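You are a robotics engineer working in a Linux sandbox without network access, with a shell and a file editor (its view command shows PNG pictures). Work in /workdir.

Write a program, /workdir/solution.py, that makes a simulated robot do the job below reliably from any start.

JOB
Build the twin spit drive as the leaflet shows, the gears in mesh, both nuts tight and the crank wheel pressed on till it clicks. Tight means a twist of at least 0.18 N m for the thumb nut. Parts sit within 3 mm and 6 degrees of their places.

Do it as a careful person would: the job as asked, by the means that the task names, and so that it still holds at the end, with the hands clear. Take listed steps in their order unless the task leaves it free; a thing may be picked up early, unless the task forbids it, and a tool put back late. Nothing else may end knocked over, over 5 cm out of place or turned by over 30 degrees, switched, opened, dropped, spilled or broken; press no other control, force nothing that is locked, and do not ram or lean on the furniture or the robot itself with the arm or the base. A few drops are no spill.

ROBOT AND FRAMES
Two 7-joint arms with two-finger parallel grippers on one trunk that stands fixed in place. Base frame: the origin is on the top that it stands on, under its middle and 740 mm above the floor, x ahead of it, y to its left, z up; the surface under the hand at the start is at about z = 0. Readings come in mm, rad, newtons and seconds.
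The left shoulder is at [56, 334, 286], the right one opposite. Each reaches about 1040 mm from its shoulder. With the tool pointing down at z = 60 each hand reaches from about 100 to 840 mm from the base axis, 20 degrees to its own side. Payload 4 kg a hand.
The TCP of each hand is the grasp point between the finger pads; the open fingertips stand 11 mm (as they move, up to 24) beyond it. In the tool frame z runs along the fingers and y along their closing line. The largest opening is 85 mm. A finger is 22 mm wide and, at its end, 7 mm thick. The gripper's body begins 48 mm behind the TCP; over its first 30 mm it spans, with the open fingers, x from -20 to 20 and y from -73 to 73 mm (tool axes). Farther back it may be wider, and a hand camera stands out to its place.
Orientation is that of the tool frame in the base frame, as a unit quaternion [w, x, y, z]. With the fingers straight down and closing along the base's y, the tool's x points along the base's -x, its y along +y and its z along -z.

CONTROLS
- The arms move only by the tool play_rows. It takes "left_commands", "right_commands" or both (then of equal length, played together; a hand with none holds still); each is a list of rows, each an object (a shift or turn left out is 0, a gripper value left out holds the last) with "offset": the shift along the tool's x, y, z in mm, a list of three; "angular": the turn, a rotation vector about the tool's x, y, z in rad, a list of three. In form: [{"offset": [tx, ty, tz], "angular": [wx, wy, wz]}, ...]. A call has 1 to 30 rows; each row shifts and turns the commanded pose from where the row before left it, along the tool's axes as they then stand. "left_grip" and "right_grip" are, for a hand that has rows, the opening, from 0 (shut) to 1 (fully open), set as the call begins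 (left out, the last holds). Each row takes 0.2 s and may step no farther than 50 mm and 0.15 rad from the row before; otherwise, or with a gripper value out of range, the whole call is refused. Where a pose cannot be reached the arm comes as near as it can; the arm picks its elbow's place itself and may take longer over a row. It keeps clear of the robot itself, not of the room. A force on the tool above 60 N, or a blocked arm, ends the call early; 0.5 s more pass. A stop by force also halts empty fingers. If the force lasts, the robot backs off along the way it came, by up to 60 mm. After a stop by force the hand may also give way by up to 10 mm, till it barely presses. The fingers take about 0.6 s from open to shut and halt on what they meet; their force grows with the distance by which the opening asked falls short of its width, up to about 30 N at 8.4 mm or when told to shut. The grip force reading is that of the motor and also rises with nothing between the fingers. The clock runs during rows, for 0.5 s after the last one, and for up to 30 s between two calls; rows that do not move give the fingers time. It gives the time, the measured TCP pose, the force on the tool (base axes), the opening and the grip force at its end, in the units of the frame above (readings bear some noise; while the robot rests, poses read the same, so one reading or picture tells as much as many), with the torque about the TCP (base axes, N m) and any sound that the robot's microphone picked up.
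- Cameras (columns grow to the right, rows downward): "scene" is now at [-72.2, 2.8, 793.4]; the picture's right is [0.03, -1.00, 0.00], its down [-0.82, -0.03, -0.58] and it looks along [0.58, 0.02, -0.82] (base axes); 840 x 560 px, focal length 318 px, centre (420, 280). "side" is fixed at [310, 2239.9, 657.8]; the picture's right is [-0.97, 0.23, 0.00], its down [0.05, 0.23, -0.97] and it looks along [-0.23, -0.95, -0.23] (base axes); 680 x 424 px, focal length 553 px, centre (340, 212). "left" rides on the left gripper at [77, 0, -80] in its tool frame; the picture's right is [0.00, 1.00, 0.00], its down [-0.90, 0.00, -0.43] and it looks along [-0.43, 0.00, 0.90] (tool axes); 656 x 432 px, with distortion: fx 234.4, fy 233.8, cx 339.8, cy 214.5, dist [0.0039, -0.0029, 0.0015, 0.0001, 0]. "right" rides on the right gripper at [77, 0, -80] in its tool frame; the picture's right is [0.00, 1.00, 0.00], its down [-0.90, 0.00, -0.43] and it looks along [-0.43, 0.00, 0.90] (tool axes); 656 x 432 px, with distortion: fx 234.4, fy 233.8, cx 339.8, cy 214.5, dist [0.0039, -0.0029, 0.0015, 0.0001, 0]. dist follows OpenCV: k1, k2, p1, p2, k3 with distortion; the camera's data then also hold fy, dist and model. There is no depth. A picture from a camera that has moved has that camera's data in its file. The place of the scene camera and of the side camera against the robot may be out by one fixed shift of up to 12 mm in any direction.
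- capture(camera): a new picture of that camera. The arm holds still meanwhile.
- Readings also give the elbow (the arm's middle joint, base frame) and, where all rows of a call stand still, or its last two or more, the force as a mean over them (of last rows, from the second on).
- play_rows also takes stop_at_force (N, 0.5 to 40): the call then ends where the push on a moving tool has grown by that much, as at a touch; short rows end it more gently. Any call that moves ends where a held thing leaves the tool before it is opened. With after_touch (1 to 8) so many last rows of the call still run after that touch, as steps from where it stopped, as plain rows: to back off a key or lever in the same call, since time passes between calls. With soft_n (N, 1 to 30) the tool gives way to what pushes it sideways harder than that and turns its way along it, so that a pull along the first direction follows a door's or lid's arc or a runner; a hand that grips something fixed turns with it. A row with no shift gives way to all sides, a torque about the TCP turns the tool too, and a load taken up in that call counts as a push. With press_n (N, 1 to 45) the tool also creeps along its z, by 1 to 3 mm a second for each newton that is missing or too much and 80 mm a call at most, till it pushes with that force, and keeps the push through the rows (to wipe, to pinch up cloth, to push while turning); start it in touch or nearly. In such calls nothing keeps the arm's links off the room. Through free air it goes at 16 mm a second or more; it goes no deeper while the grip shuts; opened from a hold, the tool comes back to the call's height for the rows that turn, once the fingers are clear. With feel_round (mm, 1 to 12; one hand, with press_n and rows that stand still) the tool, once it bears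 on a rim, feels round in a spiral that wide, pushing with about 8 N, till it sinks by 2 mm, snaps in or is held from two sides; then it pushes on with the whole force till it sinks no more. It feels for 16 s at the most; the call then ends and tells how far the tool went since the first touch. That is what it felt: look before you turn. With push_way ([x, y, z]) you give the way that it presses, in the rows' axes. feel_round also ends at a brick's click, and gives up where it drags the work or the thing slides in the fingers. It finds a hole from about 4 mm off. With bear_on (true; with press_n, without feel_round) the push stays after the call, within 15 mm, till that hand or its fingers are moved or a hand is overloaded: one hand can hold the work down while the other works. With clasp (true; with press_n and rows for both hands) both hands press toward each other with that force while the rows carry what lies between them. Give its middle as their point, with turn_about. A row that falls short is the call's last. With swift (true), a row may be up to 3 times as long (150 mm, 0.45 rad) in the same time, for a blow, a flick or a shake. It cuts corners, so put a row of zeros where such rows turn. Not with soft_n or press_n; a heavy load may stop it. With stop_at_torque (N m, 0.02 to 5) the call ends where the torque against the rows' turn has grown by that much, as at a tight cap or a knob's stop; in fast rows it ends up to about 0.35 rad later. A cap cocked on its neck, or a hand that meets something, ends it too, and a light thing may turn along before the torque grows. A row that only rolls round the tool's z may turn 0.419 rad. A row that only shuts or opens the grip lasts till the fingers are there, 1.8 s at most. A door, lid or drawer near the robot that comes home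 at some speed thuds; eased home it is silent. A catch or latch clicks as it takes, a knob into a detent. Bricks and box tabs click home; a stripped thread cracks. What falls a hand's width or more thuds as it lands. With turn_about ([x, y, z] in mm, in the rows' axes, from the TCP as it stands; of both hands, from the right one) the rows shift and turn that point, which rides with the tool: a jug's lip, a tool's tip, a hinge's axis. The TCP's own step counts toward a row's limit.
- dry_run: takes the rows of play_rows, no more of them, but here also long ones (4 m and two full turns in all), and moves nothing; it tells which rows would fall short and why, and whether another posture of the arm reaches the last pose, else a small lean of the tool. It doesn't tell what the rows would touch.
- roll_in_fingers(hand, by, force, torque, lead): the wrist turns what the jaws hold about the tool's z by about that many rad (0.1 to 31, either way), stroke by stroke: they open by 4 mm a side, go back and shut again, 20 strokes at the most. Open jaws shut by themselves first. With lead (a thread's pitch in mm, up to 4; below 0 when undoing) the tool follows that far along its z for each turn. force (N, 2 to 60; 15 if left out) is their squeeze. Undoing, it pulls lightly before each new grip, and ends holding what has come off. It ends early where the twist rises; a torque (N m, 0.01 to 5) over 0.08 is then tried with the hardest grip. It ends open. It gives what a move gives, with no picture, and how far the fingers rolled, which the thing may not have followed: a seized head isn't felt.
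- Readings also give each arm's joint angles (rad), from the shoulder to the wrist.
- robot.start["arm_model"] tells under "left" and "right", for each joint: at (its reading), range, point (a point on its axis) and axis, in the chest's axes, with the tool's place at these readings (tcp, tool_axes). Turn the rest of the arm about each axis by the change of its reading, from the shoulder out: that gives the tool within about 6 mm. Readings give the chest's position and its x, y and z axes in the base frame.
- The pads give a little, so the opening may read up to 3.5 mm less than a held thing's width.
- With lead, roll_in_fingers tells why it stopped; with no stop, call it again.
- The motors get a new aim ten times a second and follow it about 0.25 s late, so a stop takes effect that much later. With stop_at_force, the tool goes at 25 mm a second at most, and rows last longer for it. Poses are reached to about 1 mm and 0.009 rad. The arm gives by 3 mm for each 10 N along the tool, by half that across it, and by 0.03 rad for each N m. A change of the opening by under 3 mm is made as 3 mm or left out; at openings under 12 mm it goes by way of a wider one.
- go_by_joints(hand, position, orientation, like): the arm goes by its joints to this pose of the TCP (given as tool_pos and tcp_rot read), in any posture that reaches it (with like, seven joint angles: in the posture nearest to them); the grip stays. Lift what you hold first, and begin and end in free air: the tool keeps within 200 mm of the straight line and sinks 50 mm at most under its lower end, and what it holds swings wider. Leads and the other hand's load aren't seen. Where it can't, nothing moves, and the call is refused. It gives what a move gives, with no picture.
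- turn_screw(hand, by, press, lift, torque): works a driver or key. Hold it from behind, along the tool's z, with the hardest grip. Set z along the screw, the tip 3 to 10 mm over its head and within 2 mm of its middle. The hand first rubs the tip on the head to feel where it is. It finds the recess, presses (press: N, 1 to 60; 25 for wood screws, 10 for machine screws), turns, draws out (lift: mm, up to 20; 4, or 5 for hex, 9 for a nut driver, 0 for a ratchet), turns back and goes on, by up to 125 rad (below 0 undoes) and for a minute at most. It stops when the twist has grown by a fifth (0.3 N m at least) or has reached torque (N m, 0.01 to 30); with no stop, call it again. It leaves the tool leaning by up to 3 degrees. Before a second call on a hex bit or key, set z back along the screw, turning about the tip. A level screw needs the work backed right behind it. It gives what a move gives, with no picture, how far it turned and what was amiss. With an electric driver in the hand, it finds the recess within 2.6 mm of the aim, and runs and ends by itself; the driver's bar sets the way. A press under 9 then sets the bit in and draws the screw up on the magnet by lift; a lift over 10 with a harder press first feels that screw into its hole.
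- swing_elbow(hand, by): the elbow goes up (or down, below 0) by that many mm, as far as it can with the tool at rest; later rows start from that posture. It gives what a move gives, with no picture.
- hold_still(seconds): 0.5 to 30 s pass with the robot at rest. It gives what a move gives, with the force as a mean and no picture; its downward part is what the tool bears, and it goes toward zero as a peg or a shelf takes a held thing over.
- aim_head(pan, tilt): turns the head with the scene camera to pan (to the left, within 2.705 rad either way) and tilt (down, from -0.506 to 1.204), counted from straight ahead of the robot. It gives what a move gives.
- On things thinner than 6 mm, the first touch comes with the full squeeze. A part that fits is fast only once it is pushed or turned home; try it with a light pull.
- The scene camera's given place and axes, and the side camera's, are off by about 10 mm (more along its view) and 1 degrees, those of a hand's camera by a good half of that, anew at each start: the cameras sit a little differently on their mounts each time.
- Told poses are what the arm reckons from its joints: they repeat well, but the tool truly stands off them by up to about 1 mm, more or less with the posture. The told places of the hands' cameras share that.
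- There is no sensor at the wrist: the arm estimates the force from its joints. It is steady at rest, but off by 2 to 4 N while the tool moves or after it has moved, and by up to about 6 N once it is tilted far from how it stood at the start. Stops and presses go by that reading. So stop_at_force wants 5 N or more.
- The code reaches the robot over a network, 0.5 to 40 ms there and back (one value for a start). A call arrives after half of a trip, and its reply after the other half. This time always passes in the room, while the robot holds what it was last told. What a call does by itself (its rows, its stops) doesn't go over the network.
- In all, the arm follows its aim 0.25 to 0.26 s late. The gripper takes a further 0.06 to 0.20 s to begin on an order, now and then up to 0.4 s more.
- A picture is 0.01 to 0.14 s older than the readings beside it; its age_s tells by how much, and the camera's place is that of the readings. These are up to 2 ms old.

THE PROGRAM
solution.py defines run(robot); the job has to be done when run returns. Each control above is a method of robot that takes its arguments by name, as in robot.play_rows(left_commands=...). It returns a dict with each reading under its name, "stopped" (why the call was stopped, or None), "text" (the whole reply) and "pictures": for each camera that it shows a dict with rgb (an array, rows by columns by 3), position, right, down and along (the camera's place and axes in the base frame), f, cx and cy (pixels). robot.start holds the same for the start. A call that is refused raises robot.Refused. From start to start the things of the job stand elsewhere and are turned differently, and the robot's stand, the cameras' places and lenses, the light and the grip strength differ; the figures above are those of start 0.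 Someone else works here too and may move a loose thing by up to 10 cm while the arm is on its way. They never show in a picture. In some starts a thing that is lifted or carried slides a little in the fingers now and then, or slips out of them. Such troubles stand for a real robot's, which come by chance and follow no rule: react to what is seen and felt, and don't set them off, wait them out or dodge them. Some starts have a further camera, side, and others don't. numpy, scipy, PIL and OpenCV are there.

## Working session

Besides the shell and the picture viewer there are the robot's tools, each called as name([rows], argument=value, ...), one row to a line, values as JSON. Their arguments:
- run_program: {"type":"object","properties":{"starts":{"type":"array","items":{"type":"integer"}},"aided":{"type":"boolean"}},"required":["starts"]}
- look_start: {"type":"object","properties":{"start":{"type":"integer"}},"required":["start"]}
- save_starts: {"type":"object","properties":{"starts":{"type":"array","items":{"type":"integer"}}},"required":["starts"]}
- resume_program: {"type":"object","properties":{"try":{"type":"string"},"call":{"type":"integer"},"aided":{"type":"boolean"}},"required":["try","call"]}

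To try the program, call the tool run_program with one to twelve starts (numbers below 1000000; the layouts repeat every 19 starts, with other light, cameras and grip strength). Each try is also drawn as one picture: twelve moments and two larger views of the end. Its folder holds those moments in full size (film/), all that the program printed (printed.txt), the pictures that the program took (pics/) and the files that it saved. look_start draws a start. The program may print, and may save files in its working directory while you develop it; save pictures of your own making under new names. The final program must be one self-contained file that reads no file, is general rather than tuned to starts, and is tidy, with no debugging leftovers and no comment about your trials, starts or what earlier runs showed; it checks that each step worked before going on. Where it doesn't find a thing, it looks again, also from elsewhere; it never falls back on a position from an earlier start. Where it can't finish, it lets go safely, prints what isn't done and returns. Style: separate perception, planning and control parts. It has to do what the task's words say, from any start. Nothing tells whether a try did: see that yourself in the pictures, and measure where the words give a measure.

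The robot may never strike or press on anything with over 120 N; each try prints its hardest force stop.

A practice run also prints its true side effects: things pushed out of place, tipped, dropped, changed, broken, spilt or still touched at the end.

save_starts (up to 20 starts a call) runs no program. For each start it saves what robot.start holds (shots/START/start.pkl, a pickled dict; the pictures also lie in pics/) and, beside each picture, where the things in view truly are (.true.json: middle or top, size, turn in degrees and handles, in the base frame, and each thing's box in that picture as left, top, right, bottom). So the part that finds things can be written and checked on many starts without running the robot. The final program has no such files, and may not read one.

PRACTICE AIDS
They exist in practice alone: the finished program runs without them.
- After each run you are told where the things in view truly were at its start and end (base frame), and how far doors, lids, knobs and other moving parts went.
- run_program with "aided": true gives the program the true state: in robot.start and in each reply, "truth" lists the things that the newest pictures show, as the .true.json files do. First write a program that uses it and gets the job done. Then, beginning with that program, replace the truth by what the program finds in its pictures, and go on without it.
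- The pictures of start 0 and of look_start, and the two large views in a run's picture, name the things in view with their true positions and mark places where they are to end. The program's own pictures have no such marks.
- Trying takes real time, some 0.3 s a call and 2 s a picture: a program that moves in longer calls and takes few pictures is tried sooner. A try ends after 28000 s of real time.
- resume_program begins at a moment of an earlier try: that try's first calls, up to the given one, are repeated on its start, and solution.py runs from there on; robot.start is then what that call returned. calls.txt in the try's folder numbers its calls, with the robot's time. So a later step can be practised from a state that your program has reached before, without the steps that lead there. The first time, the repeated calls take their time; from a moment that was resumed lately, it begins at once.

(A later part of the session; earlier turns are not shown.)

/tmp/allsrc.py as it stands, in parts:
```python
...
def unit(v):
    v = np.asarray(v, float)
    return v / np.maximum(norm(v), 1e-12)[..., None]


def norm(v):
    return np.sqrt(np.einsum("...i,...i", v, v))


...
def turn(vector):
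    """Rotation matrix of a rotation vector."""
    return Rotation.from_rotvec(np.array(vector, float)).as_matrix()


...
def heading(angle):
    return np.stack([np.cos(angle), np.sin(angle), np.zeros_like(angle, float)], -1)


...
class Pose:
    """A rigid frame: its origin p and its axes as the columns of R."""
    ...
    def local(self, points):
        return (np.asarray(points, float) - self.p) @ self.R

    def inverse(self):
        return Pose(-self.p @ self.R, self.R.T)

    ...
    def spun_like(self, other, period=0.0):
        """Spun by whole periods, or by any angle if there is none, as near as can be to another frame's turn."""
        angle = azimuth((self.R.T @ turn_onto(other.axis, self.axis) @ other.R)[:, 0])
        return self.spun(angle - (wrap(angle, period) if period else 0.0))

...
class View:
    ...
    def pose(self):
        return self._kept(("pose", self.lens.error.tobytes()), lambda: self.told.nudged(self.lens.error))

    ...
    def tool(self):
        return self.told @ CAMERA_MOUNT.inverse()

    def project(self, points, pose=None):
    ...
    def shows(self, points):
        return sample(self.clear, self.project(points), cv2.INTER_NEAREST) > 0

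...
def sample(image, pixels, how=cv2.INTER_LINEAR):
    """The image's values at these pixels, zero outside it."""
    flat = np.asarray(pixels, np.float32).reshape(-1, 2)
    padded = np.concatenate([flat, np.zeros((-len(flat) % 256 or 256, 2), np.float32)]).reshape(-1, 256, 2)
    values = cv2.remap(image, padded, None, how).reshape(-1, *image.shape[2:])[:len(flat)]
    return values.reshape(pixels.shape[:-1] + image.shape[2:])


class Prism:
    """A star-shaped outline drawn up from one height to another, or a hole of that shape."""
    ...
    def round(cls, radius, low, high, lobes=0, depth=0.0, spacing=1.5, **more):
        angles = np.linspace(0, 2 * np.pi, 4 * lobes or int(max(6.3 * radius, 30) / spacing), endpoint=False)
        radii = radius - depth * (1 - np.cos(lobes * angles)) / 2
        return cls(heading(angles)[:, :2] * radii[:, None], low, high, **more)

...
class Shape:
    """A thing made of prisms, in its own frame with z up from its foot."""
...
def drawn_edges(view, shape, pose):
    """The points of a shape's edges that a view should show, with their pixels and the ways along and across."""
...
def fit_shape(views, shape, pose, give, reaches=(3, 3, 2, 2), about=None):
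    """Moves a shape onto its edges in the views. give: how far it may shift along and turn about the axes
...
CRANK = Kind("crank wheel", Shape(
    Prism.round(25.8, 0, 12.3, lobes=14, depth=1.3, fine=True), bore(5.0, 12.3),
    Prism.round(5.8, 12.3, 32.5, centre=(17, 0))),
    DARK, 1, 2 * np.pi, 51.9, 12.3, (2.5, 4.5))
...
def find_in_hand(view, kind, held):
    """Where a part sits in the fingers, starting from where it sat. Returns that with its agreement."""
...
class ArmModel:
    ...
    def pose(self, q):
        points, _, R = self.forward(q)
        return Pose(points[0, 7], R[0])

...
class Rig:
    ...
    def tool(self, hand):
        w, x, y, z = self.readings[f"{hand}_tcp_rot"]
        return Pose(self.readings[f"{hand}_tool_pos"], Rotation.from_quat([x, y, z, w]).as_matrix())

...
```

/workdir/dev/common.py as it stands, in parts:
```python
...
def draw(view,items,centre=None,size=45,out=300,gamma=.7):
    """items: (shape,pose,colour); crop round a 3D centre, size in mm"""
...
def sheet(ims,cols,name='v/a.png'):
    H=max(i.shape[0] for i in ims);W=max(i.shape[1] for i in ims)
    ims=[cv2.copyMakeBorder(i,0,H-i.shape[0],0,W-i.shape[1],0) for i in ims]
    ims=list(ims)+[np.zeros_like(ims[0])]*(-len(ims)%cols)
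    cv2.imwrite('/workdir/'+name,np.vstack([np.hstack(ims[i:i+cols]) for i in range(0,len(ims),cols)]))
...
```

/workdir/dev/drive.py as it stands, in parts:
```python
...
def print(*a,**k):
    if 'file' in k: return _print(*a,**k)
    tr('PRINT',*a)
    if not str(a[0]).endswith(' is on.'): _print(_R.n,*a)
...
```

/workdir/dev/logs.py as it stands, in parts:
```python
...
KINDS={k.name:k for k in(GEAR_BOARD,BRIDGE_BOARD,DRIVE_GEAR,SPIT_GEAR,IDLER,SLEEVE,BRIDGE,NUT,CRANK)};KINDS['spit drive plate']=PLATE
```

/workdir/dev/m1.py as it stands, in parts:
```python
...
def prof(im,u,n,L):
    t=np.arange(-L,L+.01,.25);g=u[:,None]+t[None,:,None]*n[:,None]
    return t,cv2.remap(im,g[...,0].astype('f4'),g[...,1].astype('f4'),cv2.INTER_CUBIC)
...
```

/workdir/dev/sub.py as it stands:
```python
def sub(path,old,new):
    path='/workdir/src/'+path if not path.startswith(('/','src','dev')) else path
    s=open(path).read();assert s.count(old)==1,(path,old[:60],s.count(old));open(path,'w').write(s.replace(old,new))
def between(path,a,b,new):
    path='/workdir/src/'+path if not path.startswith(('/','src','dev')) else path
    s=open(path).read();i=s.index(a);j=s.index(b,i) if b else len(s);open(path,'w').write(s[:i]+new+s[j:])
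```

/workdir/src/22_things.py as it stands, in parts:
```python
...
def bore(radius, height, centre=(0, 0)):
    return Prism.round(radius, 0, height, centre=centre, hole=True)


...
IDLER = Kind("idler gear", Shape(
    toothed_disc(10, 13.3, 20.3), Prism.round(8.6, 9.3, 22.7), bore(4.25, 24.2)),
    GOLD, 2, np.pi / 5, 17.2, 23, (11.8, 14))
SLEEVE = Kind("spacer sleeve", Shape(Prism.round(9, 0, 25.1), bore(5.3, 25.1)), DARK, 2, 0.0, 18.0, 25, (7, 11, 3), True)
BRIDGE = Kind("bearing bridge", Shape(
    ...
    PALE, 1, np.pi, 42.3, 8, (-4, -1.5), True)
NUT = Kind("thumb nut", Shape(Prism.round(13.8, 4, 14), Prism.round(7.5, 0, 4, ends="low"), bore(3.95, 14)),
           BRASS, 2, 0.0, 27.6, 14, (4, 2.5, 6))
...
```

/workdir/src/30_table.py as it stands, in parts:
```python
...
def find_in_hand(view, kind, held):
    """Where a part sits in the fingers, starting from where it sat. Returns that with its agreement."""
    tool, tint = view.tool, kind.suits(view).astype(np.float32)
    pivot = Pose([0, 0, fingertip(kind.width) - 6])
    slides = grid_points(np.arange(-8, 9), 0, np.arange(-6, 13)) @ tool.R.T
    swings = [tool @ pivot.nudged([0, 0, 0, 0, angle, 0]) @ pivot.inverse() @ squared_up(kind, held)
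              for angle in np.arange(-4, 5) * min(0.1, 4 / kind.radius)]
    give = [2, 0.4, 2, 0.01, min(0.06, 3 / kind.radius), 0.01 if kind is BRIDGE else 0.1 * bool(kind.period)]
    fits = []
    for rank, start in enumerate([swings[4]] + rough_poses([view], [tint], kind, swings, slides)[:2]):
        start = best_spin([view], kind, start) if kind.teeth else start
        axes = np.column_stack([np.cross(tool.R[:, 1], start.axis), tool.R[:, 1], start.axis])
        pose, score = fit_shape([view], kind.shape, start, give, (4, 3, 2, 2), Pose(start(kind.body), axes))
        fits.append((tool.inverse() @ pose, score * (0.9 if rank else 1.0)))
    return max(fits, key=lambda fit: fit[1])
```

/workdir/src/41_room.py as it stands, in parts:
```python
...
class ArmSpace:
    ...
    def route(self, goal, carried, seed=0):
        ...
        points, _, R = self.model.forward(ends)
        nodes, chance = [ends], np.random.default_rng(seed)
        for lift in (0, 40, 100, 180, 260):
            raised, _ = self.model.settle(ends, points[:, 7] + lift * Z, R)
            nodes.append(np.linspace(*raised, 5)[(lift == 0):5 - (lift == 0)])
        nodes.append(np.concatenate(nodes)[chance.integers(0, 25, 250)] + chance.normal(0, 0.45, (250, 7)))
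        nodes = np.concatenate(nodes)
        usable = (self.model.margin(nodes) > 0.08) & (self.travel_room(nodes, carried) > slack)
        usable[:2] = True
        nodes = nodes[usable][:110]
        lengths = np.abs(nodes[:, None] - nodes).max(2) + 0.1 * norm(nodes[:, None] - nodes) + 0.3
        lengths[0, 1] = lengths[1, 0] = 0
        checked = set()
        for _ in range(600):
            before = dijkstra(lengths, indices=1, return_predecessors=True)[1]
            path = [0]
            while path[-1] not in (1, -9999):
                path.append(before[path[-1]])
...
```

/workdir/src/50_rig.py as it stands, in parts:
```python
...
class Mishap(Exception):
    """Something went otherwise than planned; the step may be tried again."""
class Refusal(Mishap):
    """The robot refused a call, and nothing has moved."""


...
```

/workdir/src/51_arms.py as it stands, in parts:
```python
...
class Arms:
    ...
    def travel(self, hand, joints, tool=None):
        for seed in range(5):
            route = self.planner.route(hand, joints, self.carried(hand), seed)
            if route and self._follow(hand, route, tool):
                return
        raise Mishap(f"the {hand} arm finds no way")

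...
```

```bash
cd /workdir/dev && export OMP_NUM_THREADS=1 OPENBLAS_NUM_THREADS=1 && cat > h1.py <<'E'
from logs import *
rows=[];t0=time.time()
for f in sorted(glob.glob('/tmp/sv/h_*')):
    for n,v,name,h0,h1,c,tilt in pickle.load(open(f,'rb')):
        k=KINDS[name]
        if len(sys.argv)>1 and not name.startswith(sys.argv[1]): continue
        held,a=find_in_hand(v,k,Pose(*h0)) if '-' not in sys.argv else (Pose(*h1),0)
        p=v.tool@held;mid=p(Z*k.height/2);e=mid-c
        if k is CRANK: e=e*0
        dt=np.degrees(p.tilt)-tilt
        rows.append((name,*e,dt))
        if abs(dt)>3.5 or norm(e)>3.2: print(f[10:],n,name,e.round(1),'tilt',round(np.degrees(p.tilt)),tilt,'a %.2f'%a,'pitch',round(np.degrees(np.arcsin(held.R[0,2]))),'was',round(np.degrees(np.arcsin(h0[1][0,2]))))
for name in sorted({r[0] for r in rows}):
    E=np.array([r[1:] for r in rows if r[0]==name]);print(name,len(E),'mean',E.mean(0).round(1),'sd',E.std(0).round(1))
print(round(time.time()-t0))
E
python h1.py
```

```text
013_start21 121 idler gear [ 0.9 -0.4 -3.1] tilt 2 0 a 0.51 pitch -2 was 0
013_start21 124 idler gear [ 0.6 -0.2 -3.3] tilt 3 2 a 0.49 pitch -2 was -2
013_start21 162 spacer sleeve [ 1.2 -0.1 -3.5] tilt 0 1 a 0.57 pitch 13 was 12
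013_start21 164 spacer sleeve [ 0.5  0.1 -3.5] tilt 0 1 a 0.61 pitch 12 was 13
013_start21 167 spacer sleeve [ 0.8 -0.4 -4. ] tilt 0 0 a 0.57 pitch 12 was 12
013_start25 121 idler gear [ 0.  -0.3 -0.1] tilt 21 26 a 0.40 pitch -19 was -24
016_start39 39 drive gear [-0.1 -1.1 -0.4] tilt 4 0 a 0.44 pitch 0 was 0
016_start39 158 spacer sleeve [ 0.4 -1.8  0.2] tilt 0 179 a 0.90 pitch 54 was 55
016_start39 160 spacer sleeve [-0.7 -1.2 -0.1] tilt 0 179 a 0.91 pitch 54 was 54
016_start39 178 bearing bridge [-2.  -2.2  1.3] tilt 1 0 a 0.49 pitch -10 was -12
016_start43 59 spit gear [-1.5 -0.9 -0.7] tilt 4 0 a 0.56 pitch 12 was 12
016_start43 131 spacer sleeve [ 0.3  0.2 -1. ] tilt 5 0 a 0.84 pitch -24 was -24
016_start43 190 spacer sleeve [-3.9 -4.2 -4.9] tilt 15 2 a 0.76 pitch 39 was 55
016_start43 198 spacer sleeve [-1.5 -4.4 -8. ] tilt 0 16 a 0.67 pitch 39 was 39
016_start43 200 spacer sleeve [-1.3 -3.5 -8.2] tilt 0 16 a 0.70 pitch 39 was 39
016_start43 208 spacer sleeve [ 0.7 -3.6 -9. ] tilt 0 16 a 0.69 pitch 40 was 39
016_start43 210 spacer sleeve [ 0.5 -4.5 -9.8] tilt 0 15 a 0.69 pitch 40 was 40
016_start43 218 spacer sleeve [ 0.8 -4.1 -4.4] tilt 0 16 a 0.54 pitch 35 was 40
016_start43 220 spacer sleeve [ 0.2 -2.6 -5.3] tilt 0 23 a 0.47 pitch 41 was 35
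016_start43 281 spacer sleeve [-0.  -0.5 -3.2] tilt 4 1 a 0.62 pitch 12 was 12
016_start50 91 idler gear [ 0.3  1.3 -3.1] tilt 3 0 a 0.51 pitch -1 was 0
016_start50 93 idler gear [ 0.7  1.4 -3.7] tilt 3 1 a 0.50 pitch -2 was -1
016_start50 125 spacer sleeve [-6.4 -0.8 -6.6] tilt 74 90 a 0.71 pitch 38 was 55
016_start50 129 spacer sleeve [ 4.6 -0.7 -6.2] tilt 0 16 a 0.86 pitch 38 was 38
016_start50 131 spacer sleeve [ 3.9 -0.5 -6.5] tilt 0 16 a 0.81 pitch 38 was 38
016_start55 85 idler gear [ 0.3  1.5 -3.2] tilt 1 1 a 0.57 pitch -1 was 0
016_start55 87 idler gear [-0.8  0.9 -3.2] tilt 0 1 a 0.54 pitch -1 was -1
016_start55 103 idler gear [-0.7  0.7 -3.6] tilt 0 0 a 0.55 pitch 0 was 0
016_start55 107 idler gear [ 0.2 -0.3 -3.2] tilt 0 2 a 0.56 pitch -2 was -1
016_start55 124 spacer sleeve [ 1.8 -0.6 -2.6] tilt 0 1 a 0.58 pitch -13 was -13
016_start55 158 bearing bridge [-0.7  0.3 -0.5] tilt 5 0 a 0.70 pitch -12 was -12
bearing bridge 30 mean [-0.1  0.  -0.5  0.4] sd [0.6 0.6 0.6 1.3]
crank wheel 13 mean [0. 0. 0. 0.] sd [0. 0. 0. 1.]
drive gear 18 mean [-0.  -0.  -0.5  0.5] sd [0.4 0.6 0.5 1.3]
idler gear 36 mean [-0.3  0.1 -2.2  0. ] sd [0.6 0.7 0.9 1.6]
spacer sleeve 72 mean [ 0.1 -0.5 -2.  -6.6] sd [ 1.3  1.3  2.3 29.8]
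spit gear 36 mean [-0.3 -0.1 -0.7  0.8] sd [0.6 0.7 0.7 1.3]
thumb nut 47 mean [ 0.2  0.2 -0.9 -0.3] sd [0.5 0.7 0.6 0.9]
40
```

```bash
cd /workdir && PYTHONPATH=dev python - <<'E'
from sub import *
sub('30_table.py','''        fits.append((tool.inverse() @ pose, score * (0.9 if rank else 1.0)))
    return max(fits, key=lambda fit: fit[1])''','''        explained = (score - 0.15) * len(drawn_edges(view, kind.shape, pose)[0])
        fits.append((explained * (0.85 if rank else 1.0), tool.inverse() @ pose, score))
    return max(fits, key=lambda fit: fit[0])[1:]

''')
E
cd dev; export OMP_NUM_THREADS=1 OPENBLAS_NUM_THREADS=1; python h1.py | grep -v "idler gear \["
```

```text
013_start21 162 spacer sleeve [ 1.2 -0.1 -3.5] tilt 0 1 a 0.57 pitch 13 was 12
013_start21 164 spacer sleeve [ 0.5  0.1 -3.5] tilt 0 1 a 0.61 pitch 12 was 13
013_start21 167 spacer sleeve [ 0.8 -0.4 -4. ] tilt 0 0 a 0.57 pitch 12 was 12
016_start39 39 drive gear [-0.1 -1.1 -0.4] tilt 4 0 a 0.44 pitch 0 was 0
016_start39 158 spacer sleeve [ 0.4 -1.8  0.2] tilt 0 179 a 0.90 pitch 54 was 55
016_start39 160 spacer sleeve [-0.7 -1.2 -0.1] tilt 0 179 a 0.91 pitch 54 was 54
016_start39 178 bearing bridge [-2.  -2.2  1.3] tilt 1 0 a 0.49 pitch -10 was -12
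016_start43 59 spit gear [-1.5 -0.9 -0.7] tilt 4 0 a 0.56 pitch 12 was 12
016_start43 131 spacer sleeve [ 0.3  0.2 -1. ] tilt 5 0 a 0.84 pitch -24 was -24
016_start43 190 spacer sleeve [-3.9 -4.2 -4.9] tilt 15 2 a 0.84 pitch 39 was 55
016_start43 198 spacer sleeve [-1.4 -4.8  0.2] tilt 8 16 a 0.65 pitch 31 was 39
016_start43 200 spacer sleeve [-1.3 -3.5 -8.2] tilt 0 16 a 0.70 pitch 39 was 39
016_start43 208 spacer sleeve [ 0.7 -3.6 -9. ] tilt 0 16 a 0.69 pitch 40 was 39
016_start43 210 spacer sleeve [ 0.5 -4.5 -9.8] tilt 0 15 a 0.69 pitch 40 was 40
016_start43 218 spacer sleeve [ 0.8 -4.1 -4.4] tilt 0 16 a 0.60 pitch 35 was 40
016_start43 220 spacer sleeve [ 0.2 -2.6 -5.3] tilt 0 23 a 0.47 pitch 41 was 35
016_start43 281 spacer sleeve [-0.  -0.5 -3.2] tilt 4 1 a 0.62 pitch 12 was 12
016_start50 125 spacer sleeve [-6.4 -0.8 -6.6] tilt 74 90 a 0.79 pitch 38 was 55
016_start50 129 spacer sleeve [ 4.6 -0.7 -6.2] tilt 0 16 a 0.86 pitch 38 was 38
016_start50 131 spacer sleeve [ 3.9 -0.5 -6.5] tilt 0 16 a 0.81 pitch 38 was 38
016_start55 124 spacer sleeve [ 1.8 -0.6 -2.6] tilt 0 1 a 0.58 pitch -13 was -13
016_start55 158 bearing bridge [-0.7  0.3 -0.5] tilt 5 0 a 0.70 pitch -12 was -12
bearing bridge 30 mean [-0.1  0.  -0.5  0.4] sd [0.6 0.6 0.6 1.3]
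crank wheel 13 mean [0. 0. 0. 0.] sd [0. 0. 0. 1.]
drive gear 18 mean [-0.  -0.  -0.5  0.5] sd [0.4 0.6 0.5 1.3]
idler gear 36 mean [-0.3  0.1 -2.2  0. ] sd [0.6 0.7 0.9 1.6]
spacer sleeve 72 mean [ 0.1 -0.5 -1.9 -6.5] sd [ 1.3  1.3  2.2 29.7]
spit gear 36 mean [-0.3 -0.1 -0.7  0.8] sd [0.6 0.7 0.7 1.3]
thumb nut 47 mean [ 0.2  0.2 -0.9 -0.3] sd [0.5 0.7 0.6 0.9]
41
```

```bash
cd /workdir/dev && export OMP_NUM_THREADS=1 OPENBLAS_NUM_THREADS=1 && cat > h2.py <<'E'
from logs import *
k=KINDS[sys.argv[1]];rings=eval(sys.argv[2]);ims=[];prof={r:[] for r in rings}
for f in sorted(glob.glob('/tmp/sv/h_*')):
    for n,v,name,h0,h1,c,tilt in pickle.load(open(f,'rb')):
        if name!=k.name or 2<tilt<178: continue
        p=Pose(np.array(c)-Z*k.height/2,turn(Z*(v.tool@Pose(*h1)).yaw));p,a=fit_shape([v],k.shape,p,[1,1,0,0,0,.1])
        for r,z in rings:
            dr=np.arange(-2.5,2.6,.25);ang=np.linspace(0,2*np.pi,60,endpoint=False)
            P=p((r+dr)[:,None,None]*heading(ang)+Z*z);pix=v.project(P);ok=v.shows(P).all(0)
            if z<5: ok&=heading(ang)@unit((p.local(v.pose.p))*[1,1,0])>.3
            if ok.sum()<5: continue
            nrm=unit(pix[-1]-pix[0]);dx,dy=(sample(s,pix) for s in v.slopes)
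            g=norm(dx*nrm[:,:1]+dy*nrm[:,1:])[:,ok];prof[r,z].append((g/(g.max(0)+3)).mean(1))
        if len(ims)<8 and n%3==0: ims.append(draw(v,[(k.shape,p,(255,0,255))],p(k.body),k.radius+12,300))
for r in rings:
    P=np.array(prof[r]);print(r,len(P),'peak',np.percentile(dr[P.argmax(1)],[25,50,75]),(P.mean(0)*100).astype(int))
sheet(ims,4)
E
python h2.py "spacer sleeve" "[(9,25.1),(5.3,25.1),(9,0)]"; cp ../v/a.png ../v/b.png; python h2.py "idler gear" "[(8.6,22.7),(4.25,24.2)]";  python h2.py "thumb nut" "[(13.8,14),(3.95,14)]"; python h2.py "spit gear" "[(11,39.2),(4.25,40.7)]"
```

```text
(9, 25.1) 58 peak [-0.25 -0.25  0.  ] [24 17 16 18 23 31 43 57 70 77 77 69 56 41 28 20 15 12 11 11 11]
(5.3, 25.1) 58 peak [0.  0.  2.5] [16 17 18 18 19 22 28 37 47 55 58 54 45 33 23 17 15 16 21 30 44]
(9, 0) 58 peak [-0.25 -0.25  0.  ] [ 4  5  8 13 22 34 50 67 81 89 87 76 61 44 30 20 15 13 12 12 11]
(8.6, 22.7) 33 peak [-2.5  -0.5  -0.25] [51 46 43 41 42 45 50 55 58 59 57 51 44 37 31 27 24 23 21 21 20]
(4.25, 24.2) 33 peak [-0.25  0.    2.5 ] [12 13 14 17 22 30 40 50 59 64 63 56 47 37 29 26 27 33 41 48 53]
(13.8, 14) 43 peak [-0.25 -0.25  0.  ] [11 13 16 21 27 36 47 59 69 75 75 69 58 46 35 27 23 20 20 21 23]
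(3.95, 14) 43 peak [0.   0.25 0.25] [16 17 18 20 23 27 33 42 54 68 77 77 69 55 39 25 16 12  9  9  8]
(11, 39.2) 33 peak [-2.5  -1.75  0.  ] [50 46 39 30 22 17 19 27 37 47 53 52 46 36 27 22 21 21 23 24 26]
(4.25, 40.7) 31 peak [-0.25 -0.25  0.  ] [10 11 11 12 15 22 35 51 68 79 79 68 51 33 21 14 12 12 12 12 13]
```

View /workdir/v/b.png

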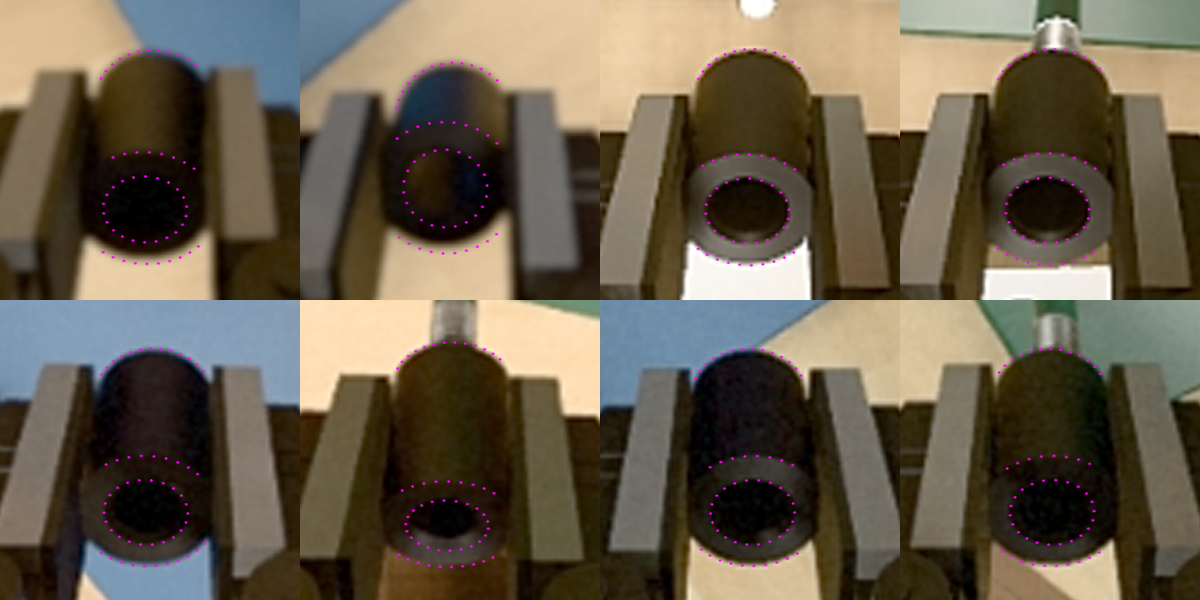

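```bash
cd /workdir && PYTHONPATH=dev python - <<'E'
from sub import *
sub('30_table.py','''        fits.append((explained * (0.85 if rank else 1.0), tool''','''        slid = norm(pose.spun_like(swings[4])(kind.shape.corners) - swings[4](kind.shape.corners)).max()
        fits.append((explained * np.exp(-(slid / 14) ** 2) * (0.9 if rank else 1.0), tool''')
sub('22_things.py','Shape(Prism.round(9, 0, 25.1), bore(5.3, 25.1))','Shape(Prism.round(8.85, 0, 25), bore(5.3, 25))')
sub('22_things.py','Prism.round(8.6, 9.3, 22.7)','Prism.round(8.4, 9.3, 22.7)')
sub('22_things.py','Prism.round(13.8, 4, 14), Prism.round(7.5, 0, 4, ends="low"), bore(3.95, 14)','Prism.round(13.7, 4, 14), Prism.round(7.5, 0, 4, ends="low"), bore(4.05, 14)')
sub('41_room.py','''        usable[:2] = True
''','''        usable &= chance.random(len(nodes)) > 0.15 * seed
        usable[:2] = True
''')
sub('51_arms.py','raise Mishap(f"the {hand} arm finds no way")','raise Refusal(f"the {hand} arm finds no way")')
sub('50_rig.py','"""The robot refused a call, and nothing has moved."""','"""The robot can\'t go where it was meant to; it stands safely where it is."""')
E
cd dev; export OMP_NUM_THREADS=1 OPENBLAS_NUM_THREADS=1; python h1.py | grep -v "idler gear \[" | grep -v "start43 [12][019]"; python h1.py spacer | grep "start43 190"
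```

```text
016_start39 39 drive gear [-0.1 -1.1 -0.4] tilt 4 0 a 0.44 pitch 0 was 0
016_start39 158 spacer sleeve [ 0.4 -1.5  1.1] tilt 0 179 a 0.88 pitch 54 was 55
016_start39 160 spacer sleeve [-0.6 -0.8  0.9] tilt 0 179 a 0.89 pitch 54 was 54
016_start39 178 bearing bridge [-2.  -2.2  1.3] tilt 1 0 a 0.49 pitch -10 was -12
016_start43 59 spit gear [-1.5 -0.9 -0.7] tilt 4 0 a 0.56 pitch 12 was 12
016_start43 131 spacer sleeve [-0.3 -0.  -0.6] tilt 5 0 a 0.86 pitch -24 was -24
016_start43 220 spacer sleeve [ 0.3 -2.5 -3.1] tilt 0 23 a 0.46 pitch 42 was 35
016_start50 129 spacer sleeve [ 4.5 -0.7 -5.1] tilt 0 16 a 0.87 pitch 38 was 38
016_start50 131 spacer sleeve [ 3.9 -0.5 -5.5] tilt 0 16 a 0.84 pitch 38 was 38
016_start55 158 bearing bridge [-0.7  0.3 -0.5] tilt 5 0 a 0.70 pitch -12 was -12
bearing bridge 30 mean [-0.1  0.  -0.5  0.4] sd [0.6 0.6 0.6 1.3]
crank wheel 13 mean [0. 0. 0. 0.] sd [0. 0. 0. 1.]
drive gear 18 mean [-0.  -0.  -0.5  0.5] sd [0.4 0.6 0.5 1.3]
idler gear 36 mean [-0.2  0.  -1.8 -0. ] sd [0.5 0.7 0.8 1.6]
spacer sleeve 72 mean [ 0.1 -0.3 -1.2 -6.5] sd [ 0.9  1.2  2.6 29.6]
spit gear 36 mean [-0.3 -0.1 -0.7  0.8] sd [0.6 0.7 0.7 1.3]
thumb nut 47 mean [ 0.2  0.1 -0.6 -0.3] sd [0.5 0.7 0.7 1. ]
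39
```

```bash
cd /workdir; ls; wc -l src/*.py; cat dev/build.sh
```

```text
dev
pics
plot_layouts.py
runs
shots
solution.py
src
start0
v
    20 src/00_head.py
   110 src/10_geometry.py
   191 src/20_camera.py
   176 src/21_fit.py
   172 src/22_things.py
   141 src/23_overview.py
   277 src/30_table.py
    94 src/40_kinematics.py
   139 src/41_room.py
   199 src/42_plans.py
    80 src/43_steps.py
    86 src/50_rig.py
   190 src/51_arms.py
   167 src/52_fitter.py
    87 src/53_finisher.py
   106 src/60_job.py
  2235 total
#!/bin/bash
# build.sh            final program
# build.sh dev [FROM] [STOP] [extra]
cd /workdir
if [ "$1" = dev ]; then (cat src/*.py; echo; echo "_FROM=${2:-None};_STOP=${3:-99}"; cat dev/drive.py $4) > solution.py; else cat src/*.py > solution.py; fi
python -m pyflakes solution.py 2>/dev/null | head; python -c "import ast;ast.parse(open('solution.py').read())"; wc -l solution.py
```

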